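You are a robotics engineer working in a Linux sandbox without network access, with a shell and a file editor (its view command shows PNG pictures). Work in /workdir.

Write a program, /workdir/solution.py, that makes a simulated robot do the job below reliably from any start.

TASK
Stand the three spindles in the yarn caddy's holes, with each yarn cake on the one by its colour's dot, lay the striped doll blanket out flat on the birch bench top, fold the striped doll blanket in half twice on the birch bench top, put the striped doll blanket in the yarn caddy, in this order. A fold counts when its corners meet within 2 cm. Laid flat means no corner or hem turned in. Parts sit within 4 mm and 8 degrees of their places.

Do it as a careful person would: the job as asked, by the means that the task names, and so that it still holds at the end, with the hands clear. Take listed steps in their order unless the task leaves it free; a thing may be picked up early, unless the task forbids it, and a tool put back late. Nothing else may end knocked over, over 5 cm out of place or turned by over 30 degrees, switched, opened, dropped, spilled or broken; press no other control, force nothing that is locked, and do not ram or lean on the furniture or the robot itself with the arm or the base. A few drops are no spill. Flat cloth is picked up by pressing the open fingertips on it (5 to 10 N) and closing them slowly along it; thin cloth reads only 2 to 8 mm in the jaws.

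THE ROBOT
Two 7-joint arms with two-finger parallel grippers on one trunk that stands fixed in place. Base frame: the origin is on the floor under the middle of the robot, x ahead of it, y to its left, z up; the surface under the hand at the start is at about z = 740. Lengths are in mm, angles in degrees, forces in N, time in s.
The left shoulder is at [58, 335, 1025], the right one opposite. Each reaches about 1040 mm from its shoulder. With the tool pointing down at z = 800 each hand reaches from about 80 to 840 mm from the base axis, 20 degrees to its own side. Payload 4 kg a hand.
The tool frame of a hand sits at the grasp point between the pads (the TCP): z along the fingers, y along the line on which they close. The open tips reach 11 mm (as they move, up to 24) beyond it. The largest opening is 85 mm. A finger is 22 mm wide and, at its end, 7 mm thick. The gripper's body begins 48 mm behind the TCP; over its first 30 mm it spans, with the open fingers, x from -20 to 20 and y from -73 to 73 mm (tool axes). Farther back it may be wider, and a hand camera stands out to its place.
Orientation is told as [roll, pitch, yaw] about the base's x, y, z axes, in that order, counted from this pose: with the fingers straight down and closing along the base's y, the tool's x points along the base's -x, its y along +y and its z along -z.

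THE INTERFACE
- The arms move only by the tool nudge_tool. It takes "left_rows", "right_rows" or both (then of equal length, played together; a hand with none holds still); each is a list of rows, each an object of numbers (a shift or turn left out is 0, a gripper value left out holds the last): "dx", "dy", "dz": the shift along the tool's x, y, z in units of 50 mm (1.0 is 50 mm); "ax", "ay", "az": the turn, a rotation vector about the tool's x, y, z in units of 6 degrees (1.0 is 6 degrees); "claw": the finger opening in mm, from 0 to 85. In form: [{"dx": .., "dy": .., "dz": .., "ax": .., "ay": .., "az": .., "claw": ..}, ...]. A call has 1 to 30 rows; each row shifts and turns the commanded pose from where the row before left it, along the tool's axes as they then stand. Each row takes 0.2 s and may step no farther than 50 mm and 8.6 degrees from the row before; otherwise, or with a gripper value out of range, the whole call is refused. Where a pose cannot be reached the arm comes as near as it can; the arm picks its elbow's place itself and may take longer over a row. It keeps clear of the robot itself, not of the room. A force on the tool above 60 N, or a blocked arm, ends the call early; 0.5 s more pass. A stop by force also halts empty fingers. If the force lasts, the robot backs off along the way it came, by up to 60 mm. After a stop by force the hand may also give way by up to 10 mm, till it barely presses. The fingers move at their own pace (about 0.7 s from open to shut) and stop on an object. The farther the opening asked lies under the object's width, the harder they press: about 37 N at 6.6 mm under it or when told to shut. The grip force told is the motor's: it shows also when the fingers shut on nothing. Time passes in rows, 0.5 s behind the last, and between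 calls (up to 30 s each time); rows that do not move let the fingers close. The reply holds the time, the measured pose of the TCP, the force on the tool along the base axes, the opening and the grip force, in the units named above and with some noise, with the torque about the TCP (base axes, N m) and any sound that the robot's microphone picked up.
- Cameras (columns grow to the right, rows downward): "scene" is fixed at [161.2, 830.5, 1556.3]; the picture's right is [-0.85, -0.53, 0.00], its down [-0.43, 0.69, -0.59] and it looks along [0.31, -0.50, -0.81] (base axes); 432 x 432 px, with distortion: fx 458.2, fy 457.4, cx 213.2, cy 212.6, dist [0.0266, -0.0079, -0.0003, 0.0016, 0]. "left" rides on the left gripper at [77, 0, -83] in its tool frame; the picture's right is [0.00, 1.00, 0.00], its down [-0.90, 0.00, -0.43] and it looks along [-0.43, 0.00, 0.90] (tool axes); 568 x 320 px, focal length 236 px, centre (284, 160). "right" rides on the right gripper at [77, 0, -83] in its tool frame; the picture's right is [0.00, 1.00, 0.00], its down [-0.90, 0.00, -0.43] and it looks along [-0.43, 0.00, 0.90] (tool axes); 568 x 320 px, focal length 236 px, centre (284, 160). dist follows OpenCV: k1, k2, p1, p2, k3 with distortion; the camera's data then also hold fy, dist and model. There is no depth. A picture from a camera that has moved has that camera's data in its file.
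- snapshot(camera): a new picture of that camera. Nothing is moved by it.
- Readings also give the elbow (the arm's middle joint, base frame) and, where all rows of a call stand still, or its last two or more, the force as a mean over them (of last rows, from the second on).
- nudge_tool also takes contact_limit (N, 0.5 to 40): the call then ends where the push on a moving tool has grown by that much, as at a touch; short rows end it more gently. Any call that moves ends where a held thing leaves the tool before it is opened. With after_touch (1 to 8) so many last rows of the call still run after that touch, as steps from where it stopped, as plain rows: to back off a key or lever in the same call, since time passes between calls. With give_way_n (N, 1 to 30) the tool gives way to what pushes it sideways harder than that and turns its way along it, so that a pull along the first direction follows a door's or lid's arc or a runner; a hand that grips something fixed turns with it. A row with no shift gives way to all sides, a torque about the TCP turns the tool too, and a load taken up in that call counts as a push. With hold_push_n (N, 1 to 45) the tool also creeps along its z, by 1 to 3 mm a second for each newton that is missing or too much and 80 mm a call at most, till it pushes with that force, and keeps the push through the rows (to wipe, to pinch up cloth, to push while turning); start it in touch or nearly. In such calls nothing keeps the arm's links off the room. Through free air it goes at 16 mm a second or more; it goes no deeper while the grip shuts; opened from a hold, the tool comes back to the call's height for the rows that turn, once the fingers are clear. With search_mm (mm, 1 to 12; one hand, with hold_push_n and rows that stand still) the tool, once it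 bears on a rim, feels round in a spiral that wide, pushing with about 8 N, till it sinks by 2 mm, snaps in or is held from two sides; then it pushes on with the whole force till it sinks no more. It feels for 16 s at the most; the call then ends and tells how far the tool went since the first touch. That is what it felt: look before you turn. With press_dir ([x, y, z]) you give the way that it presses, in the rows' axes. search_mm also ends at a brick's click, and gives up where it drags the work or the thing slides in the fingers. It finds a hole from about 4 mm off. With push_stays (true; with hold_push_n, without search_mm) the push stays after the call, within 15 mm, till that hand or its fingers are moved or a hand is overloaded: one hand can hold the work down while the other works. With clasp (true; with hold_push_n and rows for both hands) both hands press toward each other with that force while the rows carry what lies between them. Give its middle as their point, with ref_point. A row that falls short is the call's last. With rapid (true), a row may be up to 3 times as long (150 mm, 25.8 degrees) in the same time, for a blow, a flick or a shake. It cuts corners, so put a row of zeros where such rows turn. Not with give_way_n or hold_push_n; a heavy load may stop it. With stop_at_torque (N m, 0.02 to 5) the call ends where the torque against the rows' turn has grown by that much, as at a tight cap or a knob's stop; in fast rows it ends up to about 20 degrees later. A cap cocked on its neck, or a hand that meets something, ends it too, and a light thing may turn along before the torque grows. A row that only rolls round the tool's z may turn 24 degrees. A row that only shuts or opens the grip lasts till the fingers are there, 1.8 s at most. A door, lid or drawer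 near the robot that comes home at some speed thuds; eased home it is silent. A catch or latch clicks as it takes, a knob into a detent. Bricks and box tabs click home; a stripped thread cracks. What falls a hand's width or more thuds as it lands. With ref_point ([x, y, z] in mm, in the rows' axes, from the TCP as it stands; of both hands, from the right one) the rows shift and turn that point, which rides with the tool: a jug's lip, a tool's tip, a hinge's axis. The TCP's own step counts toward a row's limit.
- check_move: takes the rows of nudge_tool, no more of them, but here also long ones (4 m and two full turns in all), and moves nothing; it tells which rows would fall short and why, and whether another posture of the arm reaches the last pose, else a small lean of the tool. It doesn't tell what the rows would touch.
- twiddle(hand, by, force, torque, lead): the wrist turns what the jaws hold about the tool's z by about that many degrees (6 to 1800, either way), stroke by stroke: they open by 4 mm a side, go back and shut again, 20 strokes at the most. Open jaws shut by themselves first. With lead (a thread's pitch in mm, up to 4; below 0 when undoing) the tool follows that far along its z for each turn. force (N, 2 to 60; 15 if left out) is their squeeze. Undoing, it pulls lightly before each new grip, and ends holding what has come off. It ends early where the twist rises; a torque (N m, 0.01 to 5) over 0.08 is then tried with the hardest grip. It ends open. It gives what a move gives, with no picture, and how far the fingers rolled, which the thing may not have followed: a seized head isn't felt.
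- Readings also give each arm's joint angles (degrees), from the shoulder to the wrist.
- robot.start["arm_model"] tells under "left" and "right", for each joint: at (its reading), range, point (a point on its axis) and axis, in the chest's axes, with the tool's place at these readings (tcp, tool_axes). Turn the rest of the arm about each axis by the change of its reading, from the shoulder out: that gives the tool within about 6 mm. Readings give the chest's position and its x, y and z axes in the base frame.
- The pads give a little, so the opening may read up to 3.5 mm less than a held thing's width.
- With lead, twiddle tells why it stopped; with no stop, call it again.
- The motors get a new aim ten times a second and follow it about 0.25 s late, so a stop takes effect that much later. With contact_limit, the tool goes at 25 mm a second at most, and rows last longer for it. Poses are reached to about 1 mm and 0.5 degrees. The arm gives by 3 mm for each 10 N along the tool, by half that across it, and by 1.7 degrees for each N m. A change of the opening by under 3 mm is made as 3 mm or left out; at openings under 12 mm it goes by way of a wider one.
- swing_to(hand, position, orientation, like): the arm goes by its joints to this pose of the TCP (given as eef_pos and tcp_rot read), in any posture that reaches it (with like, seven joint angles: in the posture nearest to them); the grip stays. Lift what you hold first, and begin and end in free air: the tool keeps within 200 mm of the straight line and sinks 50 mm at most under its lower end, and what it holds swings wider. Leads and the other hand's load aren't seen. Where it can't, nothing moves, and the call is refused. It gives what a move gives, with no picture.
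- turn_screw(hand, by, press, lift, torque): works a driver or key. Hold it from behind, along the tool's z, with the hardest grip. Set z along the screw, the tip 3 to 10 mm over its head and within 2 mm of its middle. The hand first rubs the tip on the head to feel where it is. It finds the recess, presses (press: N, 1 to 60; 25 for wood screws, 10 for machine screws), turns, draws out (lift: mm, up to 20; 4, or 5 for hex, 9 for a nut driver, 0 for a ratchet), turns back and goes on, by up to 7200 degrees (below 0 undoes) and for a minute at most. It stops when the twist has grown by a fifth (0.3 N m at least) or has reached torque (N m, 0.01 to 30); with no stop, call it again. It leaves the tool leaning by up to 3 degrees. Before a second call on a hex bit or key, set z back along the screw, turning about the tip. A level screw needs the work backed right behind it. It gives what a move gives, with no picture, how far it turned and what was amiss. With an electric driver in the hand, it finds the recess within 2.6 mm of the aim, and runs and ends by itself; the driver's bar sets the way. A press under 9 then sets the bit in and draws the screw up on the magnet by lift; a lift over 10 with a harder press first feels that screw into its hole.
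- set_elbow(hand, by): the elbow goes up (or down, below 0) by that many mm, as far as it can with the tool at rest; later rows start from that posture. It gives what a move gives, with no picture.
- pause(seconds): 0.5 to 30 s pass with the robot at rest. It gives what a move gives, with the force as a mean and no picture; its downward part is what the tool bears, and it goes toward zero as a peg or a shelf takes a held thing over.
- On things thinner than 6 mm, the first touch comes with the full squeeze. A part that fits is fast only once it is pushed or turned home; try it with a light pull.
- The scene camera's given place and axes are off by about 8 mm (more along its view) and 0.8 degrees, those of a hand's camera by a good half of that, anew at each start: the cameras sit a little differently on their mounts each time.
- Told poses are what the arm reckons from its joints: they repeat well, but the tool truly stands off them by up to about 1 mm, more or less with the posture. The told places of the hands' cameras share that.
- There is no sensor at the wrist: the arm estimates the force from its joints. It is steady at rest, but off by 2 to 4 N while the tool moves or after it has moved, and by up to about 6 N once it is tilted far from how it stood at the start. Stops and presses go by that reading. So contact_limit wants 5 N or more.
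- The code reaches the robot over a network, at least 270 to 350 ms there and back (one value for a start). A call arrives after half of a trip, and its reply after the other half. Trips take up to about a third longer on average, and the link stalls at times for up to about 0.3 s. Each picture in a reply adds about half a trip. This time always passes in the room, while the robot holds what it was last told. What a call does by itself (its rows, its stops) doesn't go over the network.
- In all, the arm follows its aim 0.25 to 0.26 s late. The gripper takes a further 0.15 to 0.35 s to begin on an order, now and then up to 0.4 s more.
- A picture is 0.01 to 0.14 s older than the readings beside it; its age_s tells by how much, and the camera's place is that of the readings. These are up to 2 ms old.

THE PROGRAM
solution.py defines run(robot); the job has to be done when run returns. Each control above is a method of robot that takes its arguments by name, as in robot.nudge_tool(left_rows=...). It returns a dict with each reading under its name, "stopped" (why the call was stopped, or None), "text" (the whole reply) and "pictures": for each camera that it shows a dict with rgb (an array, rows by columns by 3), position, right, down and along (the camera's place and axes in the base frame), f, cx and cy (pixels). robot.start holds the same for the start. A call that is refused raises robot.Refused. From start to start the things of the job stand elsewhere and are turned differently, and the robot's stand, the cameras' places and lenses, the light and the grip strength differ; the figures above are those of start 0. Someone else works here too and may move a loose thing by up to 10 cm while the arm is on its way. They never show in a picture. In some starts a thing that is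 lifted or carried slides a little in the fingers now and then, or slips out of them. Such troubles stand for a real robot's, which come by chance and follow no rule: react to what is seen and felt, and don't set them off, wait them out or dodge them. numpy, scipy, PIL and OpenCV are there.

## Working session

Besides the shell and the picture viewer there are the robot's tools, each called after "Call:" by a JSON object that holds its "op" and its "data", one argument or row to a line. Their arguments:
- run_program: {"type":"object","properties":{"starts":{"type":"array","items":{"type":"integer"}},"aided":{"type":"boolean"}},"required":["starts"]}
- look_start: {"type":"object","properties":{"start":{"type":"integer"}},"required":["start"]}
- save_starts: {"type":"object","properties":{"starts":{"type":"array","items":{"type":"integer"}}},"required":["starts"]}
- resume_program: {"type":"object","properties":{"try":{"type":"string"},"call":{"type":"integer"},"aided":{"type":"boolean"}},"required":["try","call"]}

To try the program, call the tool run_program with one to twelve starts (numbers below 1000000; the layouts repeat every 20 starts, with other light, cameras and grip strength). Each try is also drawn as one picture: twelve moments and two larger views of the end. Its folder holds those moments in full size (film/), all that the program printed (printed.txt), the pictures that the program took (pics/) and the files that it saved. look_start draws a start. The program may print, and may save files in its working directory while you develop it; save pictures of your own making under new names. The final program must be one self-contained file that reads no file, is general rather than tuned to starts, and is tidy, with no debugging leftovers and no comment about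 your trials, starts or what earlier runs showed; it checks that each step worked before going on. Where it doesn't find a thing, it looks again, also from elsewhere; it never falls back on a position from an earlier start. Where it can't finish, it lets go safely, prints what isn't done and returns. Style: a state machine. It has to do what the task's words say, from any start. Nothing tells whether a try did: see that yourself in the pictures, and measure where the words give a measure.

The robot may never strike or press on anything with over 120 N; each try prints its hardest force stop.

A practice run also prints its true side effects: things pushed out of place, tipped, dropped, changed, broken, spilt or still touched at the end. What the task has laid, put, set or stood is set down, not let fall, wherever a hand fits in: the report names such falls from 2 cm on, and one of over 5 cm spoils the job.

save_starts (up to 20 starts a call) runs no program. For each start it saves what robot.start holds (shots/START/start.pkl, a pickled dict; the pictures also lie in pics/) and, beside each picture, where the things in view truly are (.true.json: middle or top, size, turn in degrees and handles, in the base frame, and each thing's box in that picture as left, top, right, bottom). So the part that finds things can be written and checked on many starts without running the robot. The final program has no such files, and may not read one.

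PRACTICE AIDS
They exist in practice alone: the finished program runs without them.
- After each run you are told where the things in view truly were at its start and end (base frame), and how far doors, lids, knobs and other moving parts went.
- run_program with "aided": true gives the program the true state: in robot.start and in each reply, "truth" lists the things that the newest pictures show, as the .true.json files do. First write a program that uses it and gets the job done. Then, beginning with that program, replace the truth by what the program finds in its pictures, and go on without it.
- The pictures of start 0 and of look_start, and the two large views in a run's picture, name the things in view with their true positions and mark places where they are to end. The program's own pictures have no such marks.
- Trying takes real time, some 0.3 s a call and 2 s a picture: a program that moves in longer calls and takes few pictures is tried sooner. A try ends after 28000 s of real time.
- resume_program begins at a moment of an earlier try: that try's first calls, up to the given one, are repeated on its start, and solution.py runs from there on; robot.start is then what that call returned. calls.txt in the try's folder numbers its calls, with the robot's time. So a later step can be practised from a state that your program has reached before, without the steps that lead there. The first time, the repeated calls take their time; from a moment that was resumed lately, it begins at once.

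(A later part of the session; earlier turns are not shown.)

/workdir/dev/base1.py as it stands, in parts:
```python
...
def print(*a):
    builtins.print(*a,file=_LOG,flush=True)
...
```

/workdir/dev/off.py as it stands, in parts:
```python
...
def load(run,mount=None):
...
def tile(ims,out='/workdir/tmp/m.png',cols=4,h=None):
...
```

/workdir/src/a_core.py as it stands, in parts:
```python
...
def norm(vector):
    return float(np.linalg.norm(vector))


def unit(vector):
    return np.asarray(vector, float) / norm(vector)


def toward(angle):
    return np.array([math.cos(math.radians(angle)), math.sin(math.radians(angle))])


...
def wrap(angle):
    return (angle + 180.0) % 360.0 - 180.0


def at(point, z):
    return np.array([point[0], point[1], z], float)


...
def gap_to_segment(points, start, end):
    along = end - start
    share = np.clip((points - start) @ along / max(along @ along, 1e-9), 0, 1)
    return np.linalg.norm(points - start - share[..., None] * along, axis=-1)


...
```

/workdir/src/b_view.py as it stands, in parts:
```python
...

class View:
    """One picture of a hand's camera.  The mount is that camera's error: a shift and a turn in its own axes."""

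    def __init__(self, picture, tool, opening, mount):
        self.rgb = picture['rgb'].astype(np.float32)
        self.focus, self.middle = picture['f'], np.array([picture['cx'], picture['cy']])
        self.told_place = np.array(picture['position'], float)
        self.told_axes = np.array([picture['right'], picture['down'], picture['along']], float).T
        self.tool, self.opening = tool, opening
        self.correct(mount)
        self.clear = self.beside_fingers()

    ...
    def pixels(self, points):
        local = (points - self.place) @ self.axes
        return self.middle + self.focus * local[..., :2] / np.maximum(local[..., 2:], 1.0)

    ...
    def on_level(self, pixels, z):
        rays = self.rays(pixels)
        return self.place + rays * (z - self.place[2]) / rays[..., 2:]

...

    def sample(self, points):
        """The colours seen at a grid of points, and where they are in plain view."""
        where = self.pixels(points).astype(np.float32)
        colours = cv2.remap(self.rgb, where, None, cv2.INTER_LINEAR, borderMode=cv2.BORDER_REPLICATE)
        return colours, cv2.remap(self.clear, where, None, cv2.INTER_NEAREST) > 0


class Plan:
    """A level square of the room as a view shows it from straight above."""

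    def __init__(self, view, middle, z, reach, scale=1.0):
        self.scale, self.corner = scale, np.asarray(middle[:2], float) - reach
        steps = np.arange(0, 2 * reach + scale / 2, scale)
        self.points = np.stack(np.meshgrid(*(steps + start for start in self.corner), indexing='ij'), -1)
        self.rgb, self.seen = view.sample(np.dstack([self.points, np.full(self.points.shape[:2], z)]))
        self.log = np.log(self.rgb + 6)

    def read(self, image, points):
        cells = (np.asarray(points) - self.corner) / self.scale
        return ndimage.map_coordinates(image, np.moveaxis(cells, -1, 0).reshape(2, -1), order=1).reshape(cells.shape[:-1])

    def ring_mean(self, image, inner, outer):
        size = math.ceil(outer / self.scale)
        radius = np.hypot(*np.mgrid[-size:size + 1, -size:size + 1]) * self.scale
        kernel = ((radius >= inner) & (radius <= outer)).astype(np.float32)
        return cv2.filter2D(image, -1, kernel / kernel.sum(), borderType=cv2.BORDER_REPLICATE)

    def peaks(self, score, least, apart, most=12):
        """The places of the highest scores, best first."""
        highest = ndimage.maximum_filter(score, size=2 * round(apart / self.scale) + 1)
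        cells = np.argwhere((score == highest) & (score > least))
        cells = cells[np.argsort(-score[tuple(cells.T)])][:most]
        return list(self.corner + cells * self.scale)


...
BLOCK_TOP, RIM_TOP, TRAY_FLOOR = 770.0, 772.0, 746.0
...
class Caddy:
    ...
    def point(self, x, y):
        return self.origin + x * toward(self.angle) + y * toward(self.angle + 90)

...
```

View /workdir/tmp/m.png

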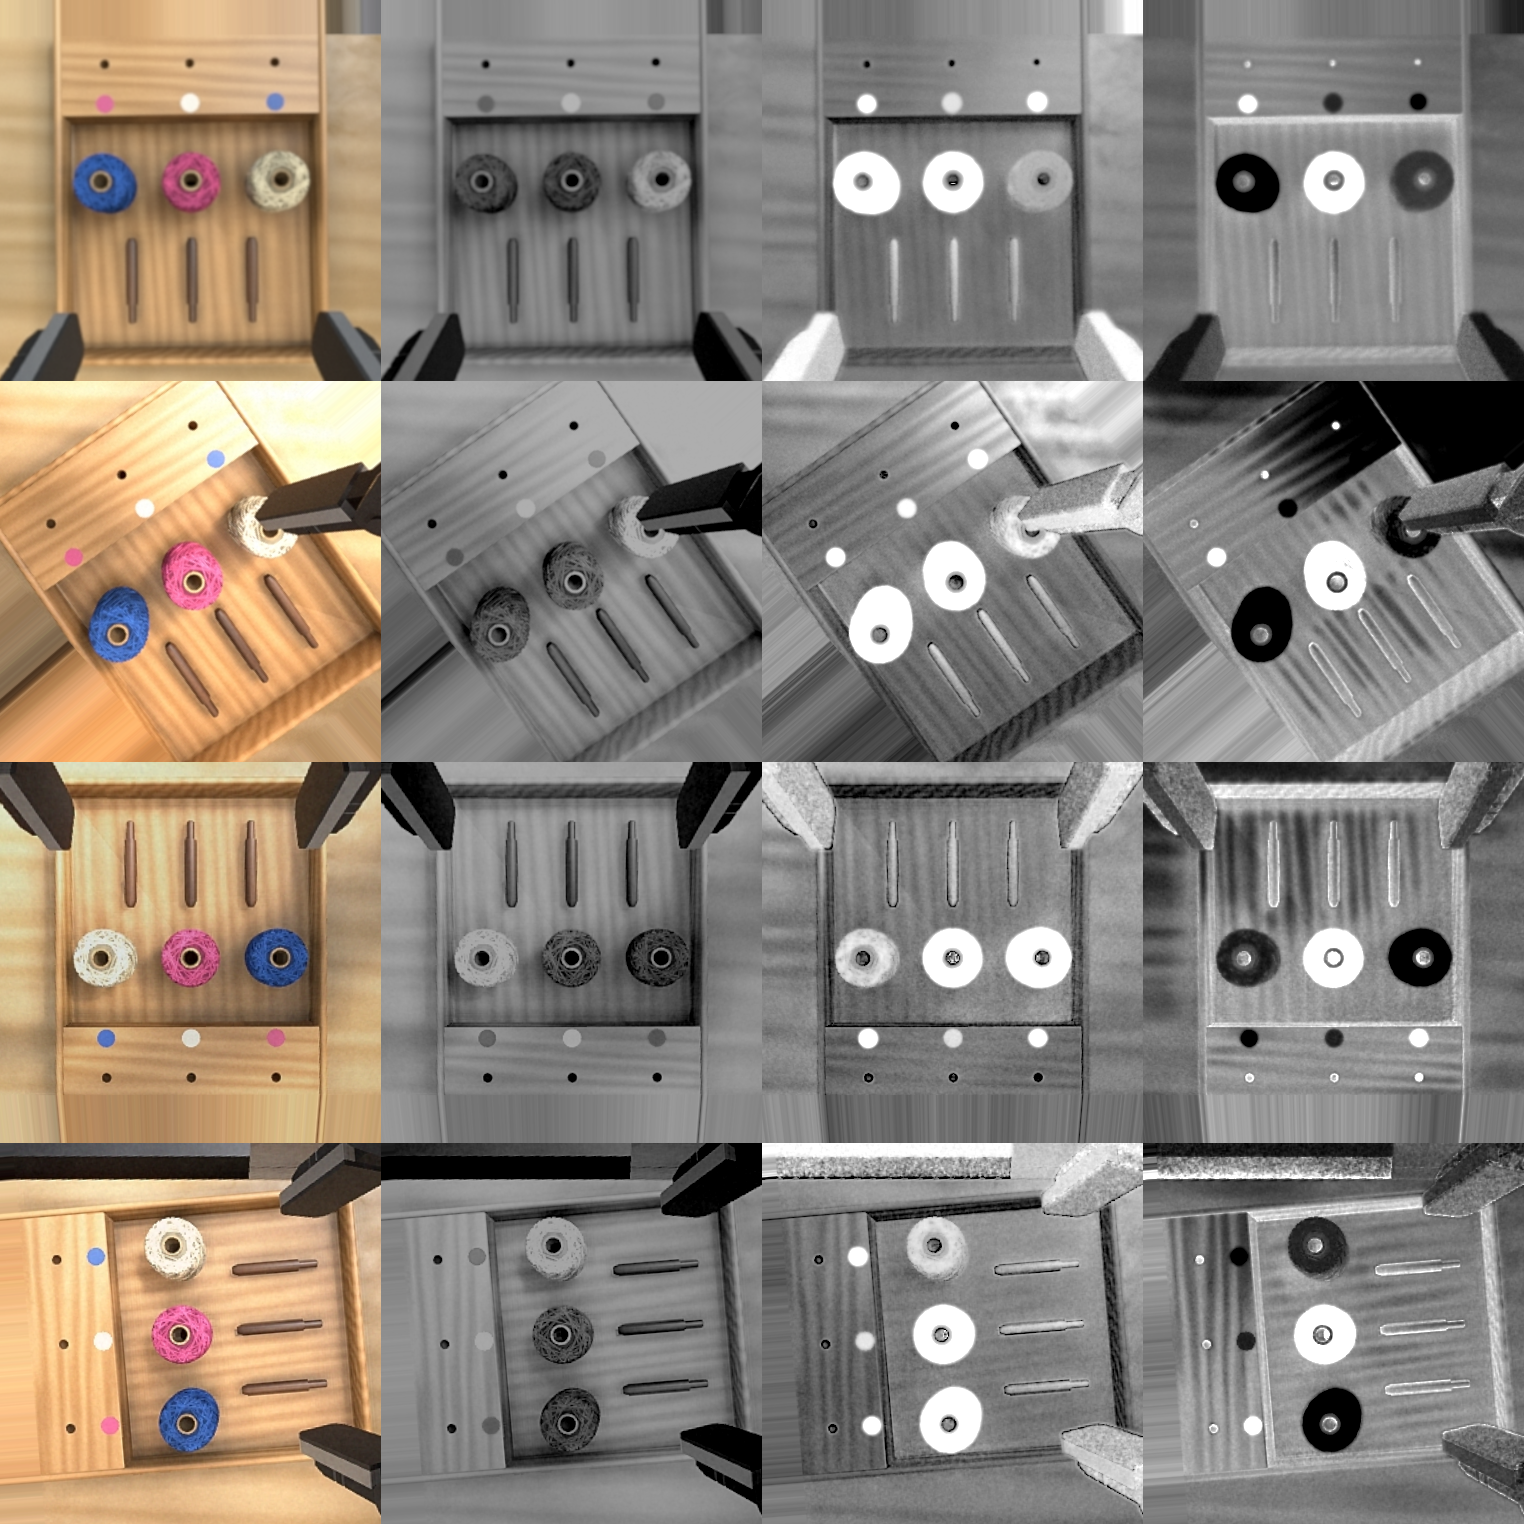

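```bash
cd /workdir; python3 - <<'E'
s=open('src/b_view.py').read()
a=s.index('class Plan:'); b=s.index('    def ring_mean')
s=s[:a]+'''class Plan:
    """A level square of the room as a view shows it from straight above."""

    def __init__(self, view, middle, z, reach, scale=1.0, angle=0.0):
        self.scale, self.axes = scale, np.array([toward(angle), toward(angle + 90)])
        steps = np.arange(0, 2 * reach + scale / 2, scale) - reach
        self.points = np.asarray(middle[:2]) + np.stack(np.meshgrid(steps, steps, indexing='ij'), -1) @ self.axes
        self.rgb, self.seen = view.sample(np.dstack([self.points, np.full(self.points.shape[:2], z)]))
        self.log = np.log(self.rgb + 6)

    def read(self, image, points):
        return between_cells(image, (points - self.points[0, 0]) @ self.axes.T / self.scale)

'''+s[b:]
s=s.replace('''        cells = cells[np.argsort(-score[tuple(cells.T)])][:most]
        return list(self.corner + cells * self.scale)
''','''        return [self.points[tuple(cell)] for cell in cells[np.argsort(-score[tuple(cells.T)])][:most]]
''')
s=s.replace('''class View:''','''def between_cells(image, cells):
    values = ndimage.map_coordinates(image, cells.reshape(-1, 2).T, order=1, output=np.float32)
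    return values.reshape(cells.shape[:-1])


def climb(score, start, steps, rounds=4):
    """Raise a score by trying steps along each axis, finer each round.  Returns the best numbers and their score."""
    best, top = np.array(start, float), score(np.array(start, float))
    for halved in range(rounds):
        for _ in range(8):
            before = top
            for move in np.vstack([np.diag(steps), -np.diag(steps)]) / 2 ** halved:
                value = score(best + move)
                if value > top:
                    best, top = best + move, value
            if top == before:
                break
    return best, top


class View:''',1)
s=s.replace('''    def __init__(self, picture, tool, opening, mount):
        self.rgb = picture['rgb'].astype(np.float32)
''','''    def __init__(self, picture, tool, opening, mount):
        self.rgb = picture['rgb'].astype(np.float32)
        self.log = np.log(cv2.GaussianBlur(self.rgb, (0, 0), 0.6) + 6)
''')
s=s.replace('''    def sample(self, points):''','''    def read(self, image, points):
        return between_cells(image, self.pixels(points)[..., ::-1])

    def sample(self, points):''')
open('src/b_view.py','w').write(s)
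E
cat > src/c_parts.py <<'E'
# ---------------------------------------------------------------- spindles and cakes in pictures

SPINDLE_LENGTH, SPINDLE_RADIUS, TENON_LENGTH, TENON_RADIUS = 85.0, 5.5, 18.0, 4.0
SPINDLE_TINT = np.float32([0, -3, 2])
CAKE_RADIUS, CAKE_HEIGHT, CORE_RADIUS = 27.0, 40.0, 7.5


def spindle_edges(view, tint, middle, axis):
    """How well a spindle at this place, its tenon toward the axis, stands out along its outline."""
    half = SPINDLE_LENGTH / 2
    along = np.r_[-41, -39, np.linspace(-35, 21, 9), np.linspace(27, 41, 6)]
    radius = np.interp(along, [-half, -35, half - TENON_LENGTH, half - TENON_LENGTH + 1],
                       [3.5, SPINDLE_RADIUS, SPINDLE_RADIUS, TENON_RADIUS])
    side = unit(np.cross(axis, middle - view.place))
    ends = np.repeat([-1.0, 1.0], 3)[:, None]
    outline = np.vstack([middle + along[:, None] * axis + sign * radius[:, None] * side for sign in (1, -1)]
                        + [middle + ends * half * axis + np.tile([-2, 0, 2], 2)[:, None] * side])
    outward = np.vstack([np.tile(sign * side, (len(along), 1)) for sign in (1, -1)] + [ends * axis])
    step = outward * max(1.0, 1.3 * norm(middle - view.place) / view.focus)
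    rise = view.read(tint, outline - step) - view.read(tint, outline + step)
    return float(np.mean(np.clip(rise, -0.3, 1.2) * view.read(view.clear, outline)))


def fit_spindle(view, middle, angle):
    """Refine a lying spindle.  Returns its middle, the bearing of its tenon and how well it shows."""
    tint = view.log @ SPINDLE_TINT
    fits = []
    for way in (angle, angle + 180):
        def laid(guess):
            return middle + at(guess[0] * toward(way) + guess[1] * toward(way + 90), 0), way + guess[2]

        def score(guess):
            place, turn = laid(guess)
            return spindle_edges(view, tint, place, at(toward(turn), 0))

        start = climb(score, [0, 0, 0], [3, 2, 4], 2)[0]
        start = max((start + [slide, 0, 0] for slide in range(-14, 15, 2)), key=score)
        best, top = climb(score, start, [1, 1, 1.5])
        fits.append((*laid(best), top))
    return max(fits, key=lambda fit: fit[2])


def lying_spindles(view, middle, reach, floor_at):
    """Spindles that lie around a point: middle and bearing of the tenon.  floor_at tells the height under a point."""
    level, hits = TRAY_FLOOR + SPINDLE_RADIUS, []
    for angle in range(0, 180, 10):
        plan = Plan(view, middle, level, reach, 1.5, angle)
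        tint = cv2.blur(plan.log @ SPINDLE_TINT, (3, 15))
        ridge = (tint - np.maximum(np.roll(tint, 7, 1), np.roll(tint, -7, 1))) * plan.seen
        stretch = np.minimum(ridge, np.minimum(np.roll(ridge, 16, 0), np.roll(ridge, -16, 0)))
        beyond = np.maximum(np.maximum(np.roll(ridge, 38, 0), np.roll(ridge, -38, 0)), 0)
        score = cv2.blur(stretch - 0.5 * beyond, (1, 9))
        hits += [(float(plan.read(score, place)), place, angle) for place in plan.peaks(score, 0.2, 9, 5)]
    found, tried = [], []
    for _, place, angle in sorted(hits, key=lambda hit: -hit[0]):
        if len(tried) < 8 and all(gap_to_segment(place, *ends) > 7 for ends in tried):
            tried.append((place - 40 * toward(angle), place + 40 * toward(angle)))
            place = view.on_level(view.pixels(at(place, level)), floor_at(place) + SPINDLE_RADIUS)
            place, angle, quality = fit_spindle(view, place, angle)
            if quality > 0.3 and all(norm(place - other) > 8 for other, _ in found):
                log('   spindle', place, round(angle, 1), round(quality, 2))  #DBG
                found.append((place, angle))
    return found


def circle(middle, radius, count=24):
    turns = np.linspace(0, 2 * math.pi, count, endpoint=False)
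    return middle + radius * np.c_[np.cos(turns), np.sin(turns), np.zeros(count)]


def core_edge(view, middle, radius=CORE_RADIUS):
    """How well the rim of a cake's card core shows at this place."""
    step = max(1.0, norm(middle - view.place) / view.focus)
    red = view.log[..., 0]
    rise = view.read(red, circle(middle, radius + step)) - view.read(red, circle(middle, radius - step))
    return float(np.mean(np.clip(rise, -0.3, 0.8)))


def fit_core(view, middle, stride=1.0):
    shift, quality = climb(lambda guess: core_edge(view, middle + at(guess, 0)), [0, 0], [stride, stride])
    return middle + at(shift, 0), quality


def yarn_colour(view, middle):
    """The colour of the yarn round a core, or None where there is no yarn."""
    ring = np.vstack([circle(middle, radius) for radius in (14, 17, 20)])
    ring = ring[view.read(view.clear, ring) > 0]
    if len(ring) < 24:
        return None
    red, green, blue = (view.read(view.log[..., channel], ring) for channel in range(3))
    wood = np.median((view.log[..., 0] - view.log[..., 2])[view.clear > 0])
    if np.mean(blue - red > 0.3) > 0.7:
        return 'blue'
    if np.mean((red - green > 0.3) & (blue > green)) > 0.7:
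        return 'pink'
    if np.mean((red - blue < 0.8 * wood) & (abs(red - green) < 0.3) & (blue - red < 0.15)) > 0.7:
        return 'cream'
    return None


def upright_cakes(view, middle, reach, floor_at):
    """Cakes that stand around a point, by colour: the middle of the top of each."""
    level = TRAY_FLOOR + CAKE_HEIGHT
    plan = Plan(view, middle, level, reach)
    red = plan.log[..., 0]
    found = {}
    for place in plan.peaks((plan.ring_mean(red, 8, 10) - plan.ring_mean(red, 3, 6.5)) * plan.seen, 0.25, 12):
        top, quality = fit_core(view, view.on_level(view.pixels(at(place, level)), floor_at(place) + CAKE_HEIGHT))
        colour = yarn_colour(view, top)
        if colour and quality > max(0.25, core_edge(view, top, 4.5), found.get(colour, (0, 0))[1]):
            log('   cake', colour, top, round(quality, 2))  #DBG
            found[colour] = top, quality
    return {colour: top for colour, (top, _) in found.items()}


E
cat > tmp/t6.py <<'E'
exec(open('dev/off.py').read())
M=pickle.load(open('tmp/mounts.pkl','rb')); ims=[]
Q=[]
def log(*a): Q.append(a[-1])
for run in sorted(M):
    V=load(run,{'left':M[run],'right':np.zeros(6)})
    tr=[t for t in V[0].truth if t['name']=='yarn caddy' and 'centre' in t][0]
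    SP=[t for t in V[0].truth if 'spindle' in t['name']]; CK=[t for t in V[0].truth if 'cake' in t['name']]
    print(run)
    for v in V[:-2]:
        if v not in (V[0],V[2],V[4],*V[6:]): continue
        t=time.time(); Q.clear()
        s=lying_spindles(v,tr['centre'],230,lambda p:746); c=upright_cakes(v,tr['centre'],230,lambda p:746)
        def e(p,L): return min((p[:2]-l['centre'][:2] for l in L),key=norm)
        print('  z%.0f'%v.place[2],*['%s%.1f'%(e(p,SP),wrap(a-tr['yaw']+90)) for p,a in s],'|',*['%s%s'%(k[0],e(p,CK)) for k,p in c.items()],Q,'%.1fs'%(time.time()-t))
E
python3 tmp/t6.py | sed 's/  */ /g'
```

```text
runs/019_start0
 z1185 [ 1.5 -0.1]-179.8 [ 2.2 -0.6]-0.2 [ 1.3 -0.1]-0.4 | c[-154.2 -94.1] [0.48, 0.41, 0.39, 0.4] 0.4s
 z1001 [ 1.6 -1. ]-0.2 [ 1.5 -1.1]-0.2 [-301.5 -58.5]87.5 [-64.9 -12. ]16.4 | c[2.5 0.3] [0.57, 0.49, 0.41, 0.37, 0.38] 0.5s
 z1001 [ 1.1 -1.3]179.6 [-59.7 7.8]-20.2 [-58.1 -13.3]19.8 | c[ 2.7 -0.3] p[ 1.7 -0.2] [0.32, 0.35, 0.33, 0.36, 0.33] 0.6s
 z934 [ 0.8 -0.1]-0.2 [ 1.4 -0.3]-0.6 [ 1.3 -0.1]-0.2 | [0.47, 0.41, 0.48] 0.3s
 z1051 [ 1.6 -0.3]-0.1 [ 2. -0.8]-0.4 [ 1.3 -0.1]-0.4 | [0.49, 0.41, 0.45] 0.4s
 z948 [ 1.7 -0.6]-0.4 [ 2. -0.9]-0.4 [ 1.2 -0.6]-0.2 | c[1.7 0.5] b[1.1 0. ] [0.54, 0.45, 0.5, 0.46, 0.34] 0.3s
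runs/019_start14
 z1194 [-0.6 1.5]-0.2 [-1. 0.6]0.1 [-1.5 1. ]-0.2 [ -21.9 -181.6]77.0 [ 67.7 144. ]-90.5 [ 58.5 145.8]-90.2 | [0.48, 0.58, 0.5, 0.56, 0.4, 0.37] 0.5s
 z1010 | p[-0.1 0.6] c[0.2 0.4] b[-0.2 1.1] [0.54, 0.51, 0.48] 0.3s
 z1009 [-0.9 1.4]-0.4 [-0.9 1.8]-0.2 [-1.6 2.6]-1.0 [26.3 53.9]158.8 | p[0.1 1. ] c[0.1 0.6] b[0. 1.1] [0.65, 0.58, 0.44, 0.34, 0.55, 0.57, 0.45] 0.4s
 z941 [-0.5 0.8]-0.9 [-0.6 1.8]-179.8 [-0.5 1. ]-0.4 | [0.52, 0.36, 0.44] 0.4s
 z1058 [-0.8 1. ]-0.1 [-0.6 2. ]0.1 [-0.8 0.8]-0.1 [ 34.4 156.1]-94.2 | c[0.5 0.9] b[-0.1 1.4] [0.56, 0.46, 0.46, 0.37, 0.56, 0.46] 0.5s
 z955 [-0.6 0.7]-0.2 [1.7 1.2]4.2 [-0.7 1.3]-0.6 | p[0.4 0.9] c[0.4 0.7] b[0.3 1.2] [0.6, 0.34, 0.34, 0.77, 0.64, 0.66] 0.5s
runs/019_start18
 z1206 [ 0.9 -2.4]0.8 [-117.7 -85.6]90.7 [ 0.9 -2.5]0.6 [ 0.6 -2.1]0.0 [-119.3 83.4]80.0 [210.1 -26.9]2.3 | p[ 0.6 -1.6] c[ 1. -1.9] [0.63, 0.42, 0.51, 0.48, 0.51, 0.38, 0.6, 0.5] 0.4s
 z1021 [-0.3 -0.6]-179.4 [ 0.2 -1.1]179.7 [-112.4 102.6]-87.8 [-2. -0.9]0.6 | p[ 0.2 -0.4] c[-173. 11.5] b[-0.1 -0.4] [0.53, 0.5, 0.43, 0.38, 0.69, 0.4, 0.57] 0.4s
 z1021 [ 1. -0.8]0.4 | p[ 0.3 -0.6] c[ 0.6 -0.6] b[-0.2 -0.5] [0.61, 0.75, 0.61, 0.6] 0.3s
 z936 [ 0.9 -0. ]179.6 [ 1. -0.3]-0.1 [-109.3 -145.9]-92.0 [ 1.2 -0.1]-180.0 [-110.9 144.3]91.2 | p[0.8 0. ] [0.44, 0.62, 0.54, 0.36, 0.41, 0.37] 0.4s
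 z1071 [-141.6 -10.8]89.6 [0.3 0.4]0.0 [0.2 0.2]-0.2 [1. 0.2]0.2 | c[0.9 0.5] b[0.2 0.4] [0.54, 0.57, 0.54, 0.47, 0.62, 0.51] 0.4s
 z967 [ 0.9 -0.4]178.9 [ 1. -0.4]-179.8 [ 1.7 -0.5]0.0 | p[ 0.9 -0.2] b[ 0.5 -0.2] c[ 1.1 -0.1] [0.36, 0.48, 0.39, 0.79, 0.78, 0.66] 0.3s
runs/019_start3
 z1192 [-0.3 0.1]0.0 [-1.5 0. ]179.4 [-0.9 0.1]-0.4 | [0.48, 0.44, 0.4] 0.3s
 z1007 [1.3 0.4]0.0 [0. 0.6]2.0 [0.4 0. ]0.0 [-57.5 -28.9]16.5 | c[ 0.9 -0. ] p[1.5 0.1] [0.59, 0.39, 0.51, 0.42, 0.41, 0.37] 0.3s
 z1007 [0.9 0.4]-0.2 [0.6 0.1]0.0 [0.3 0.3]-0.4 [-369.2 -133.7]-108.5 [-50.4 -29.3]22.1 | c[ 0.5 -0.5] p[1.1 0.1] [0.58, 0.53, 0.49, 0.55, 0.38, 0.39, 0.35] 0.4s
runs/019_start4
 z1190 [0.4 0.2]179.9 [ 0.2 -0.3]-0.6 [-0.3 -1.3]-179.8 [-124.1 -17.8]178.4 | [0.54, 0.46, 0.33, 0.31] 0.4s
 z1006 [1.3 1.4]-0.2 [0.5 0.3]-0.4 | p[0.6 0.8] c[0.8 1. ] b[1.1 0.6] [0.62, 0.53, 0.53, 0.43, 0.43] 0.4s
 z1006 [1. 1.]-0.6 [ 0.3 -0.2]-0.4 [0.7 0.2]-0.2 [-328.2 -225.9]53.8 | p[0.8 0.3] b[1. 0.4] c[-60.1 -46.8] [0.62, 0.5, 0.53, 0.42, 0.47, 0.34, 0.35] 0.4s
runs/019_start9
 z1205 [0.4 1.3]-0.2 [1.4 1.5]-0.4 [0.1 0.7]-0.1 | c[0.6 2.2] p[1.1 1.3] [0.65, 0.52, 0.5, 0.77, 0.67] 0.4s
 z1021 [ 0.2 -1.6]179.8 [-103. -129.5]-5.2 [ 17.1 -59.4]-160.1 [ -4.9 -60.8]159.6 | p[0.9 0.4] c[0.4 0.9] b[ 0.4 -0.1] [0.34, 0.55, 0.33, 0.39, 0.78, 0.75, 0.62] 0.5s
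 z1022 | p[1.1 0.7] c[0.2 1.4] [0.76, 0.77] 0.3s
 z953 [0.5 0.8]-179.6 [0. 0.6]179.8 [0.4 1. ]-0.2 | c[0.3 1. ] p[0.8 0.3] [0.5, 0.46, 0.5, 0.37, 0.33] 0.4s
 z1071 [0.2 1.2]0.4 [0.2 0.8]-0.2 [0.4 1.3]0.1 | p[1. 0.9] c[0.4 1.4] b[0.9 0.3] [0.66, 0.56, 0.5, 0.7, 0.69, 0.47] 0.4s
 z967 [0.4 0.5]0.1 | p[1.1 0.8] c[0.3 1.1] b[0.8 0.3] [0.54, 0.8, 0.77, 0.79] 0.4s
```

```bash
cd /workdir; cat > tmp/t7.py <<'E'
exec(open('dev/off.py').read())
M=pickle.load(open('tmp/mounts.pkl','rb')); ims=[]
for run in sorted(M):
    V=load(run,{'left':M[run],'right':np.zeros(6)})
    SP=[t for t in V[0].truth if 'spindle' in t['name']]; CK=[t for t in V[0].truth if 'cake' in t['name']]
    for v in (V[0],V[4],V[-3]):
        for c in CK: ims.append(Plan(v,c['centre'],786,35,0.5).rgb)
    for v in (V[0],V[4],V[-3]): ims.append(Plan(v,SP[1]['centre'],751.5,52.5,0.75,SP[1]['yaw']).rgb)
tile(ims,cols=12)
E
python3 tmp/t7.py
```

```text
(no output)
```

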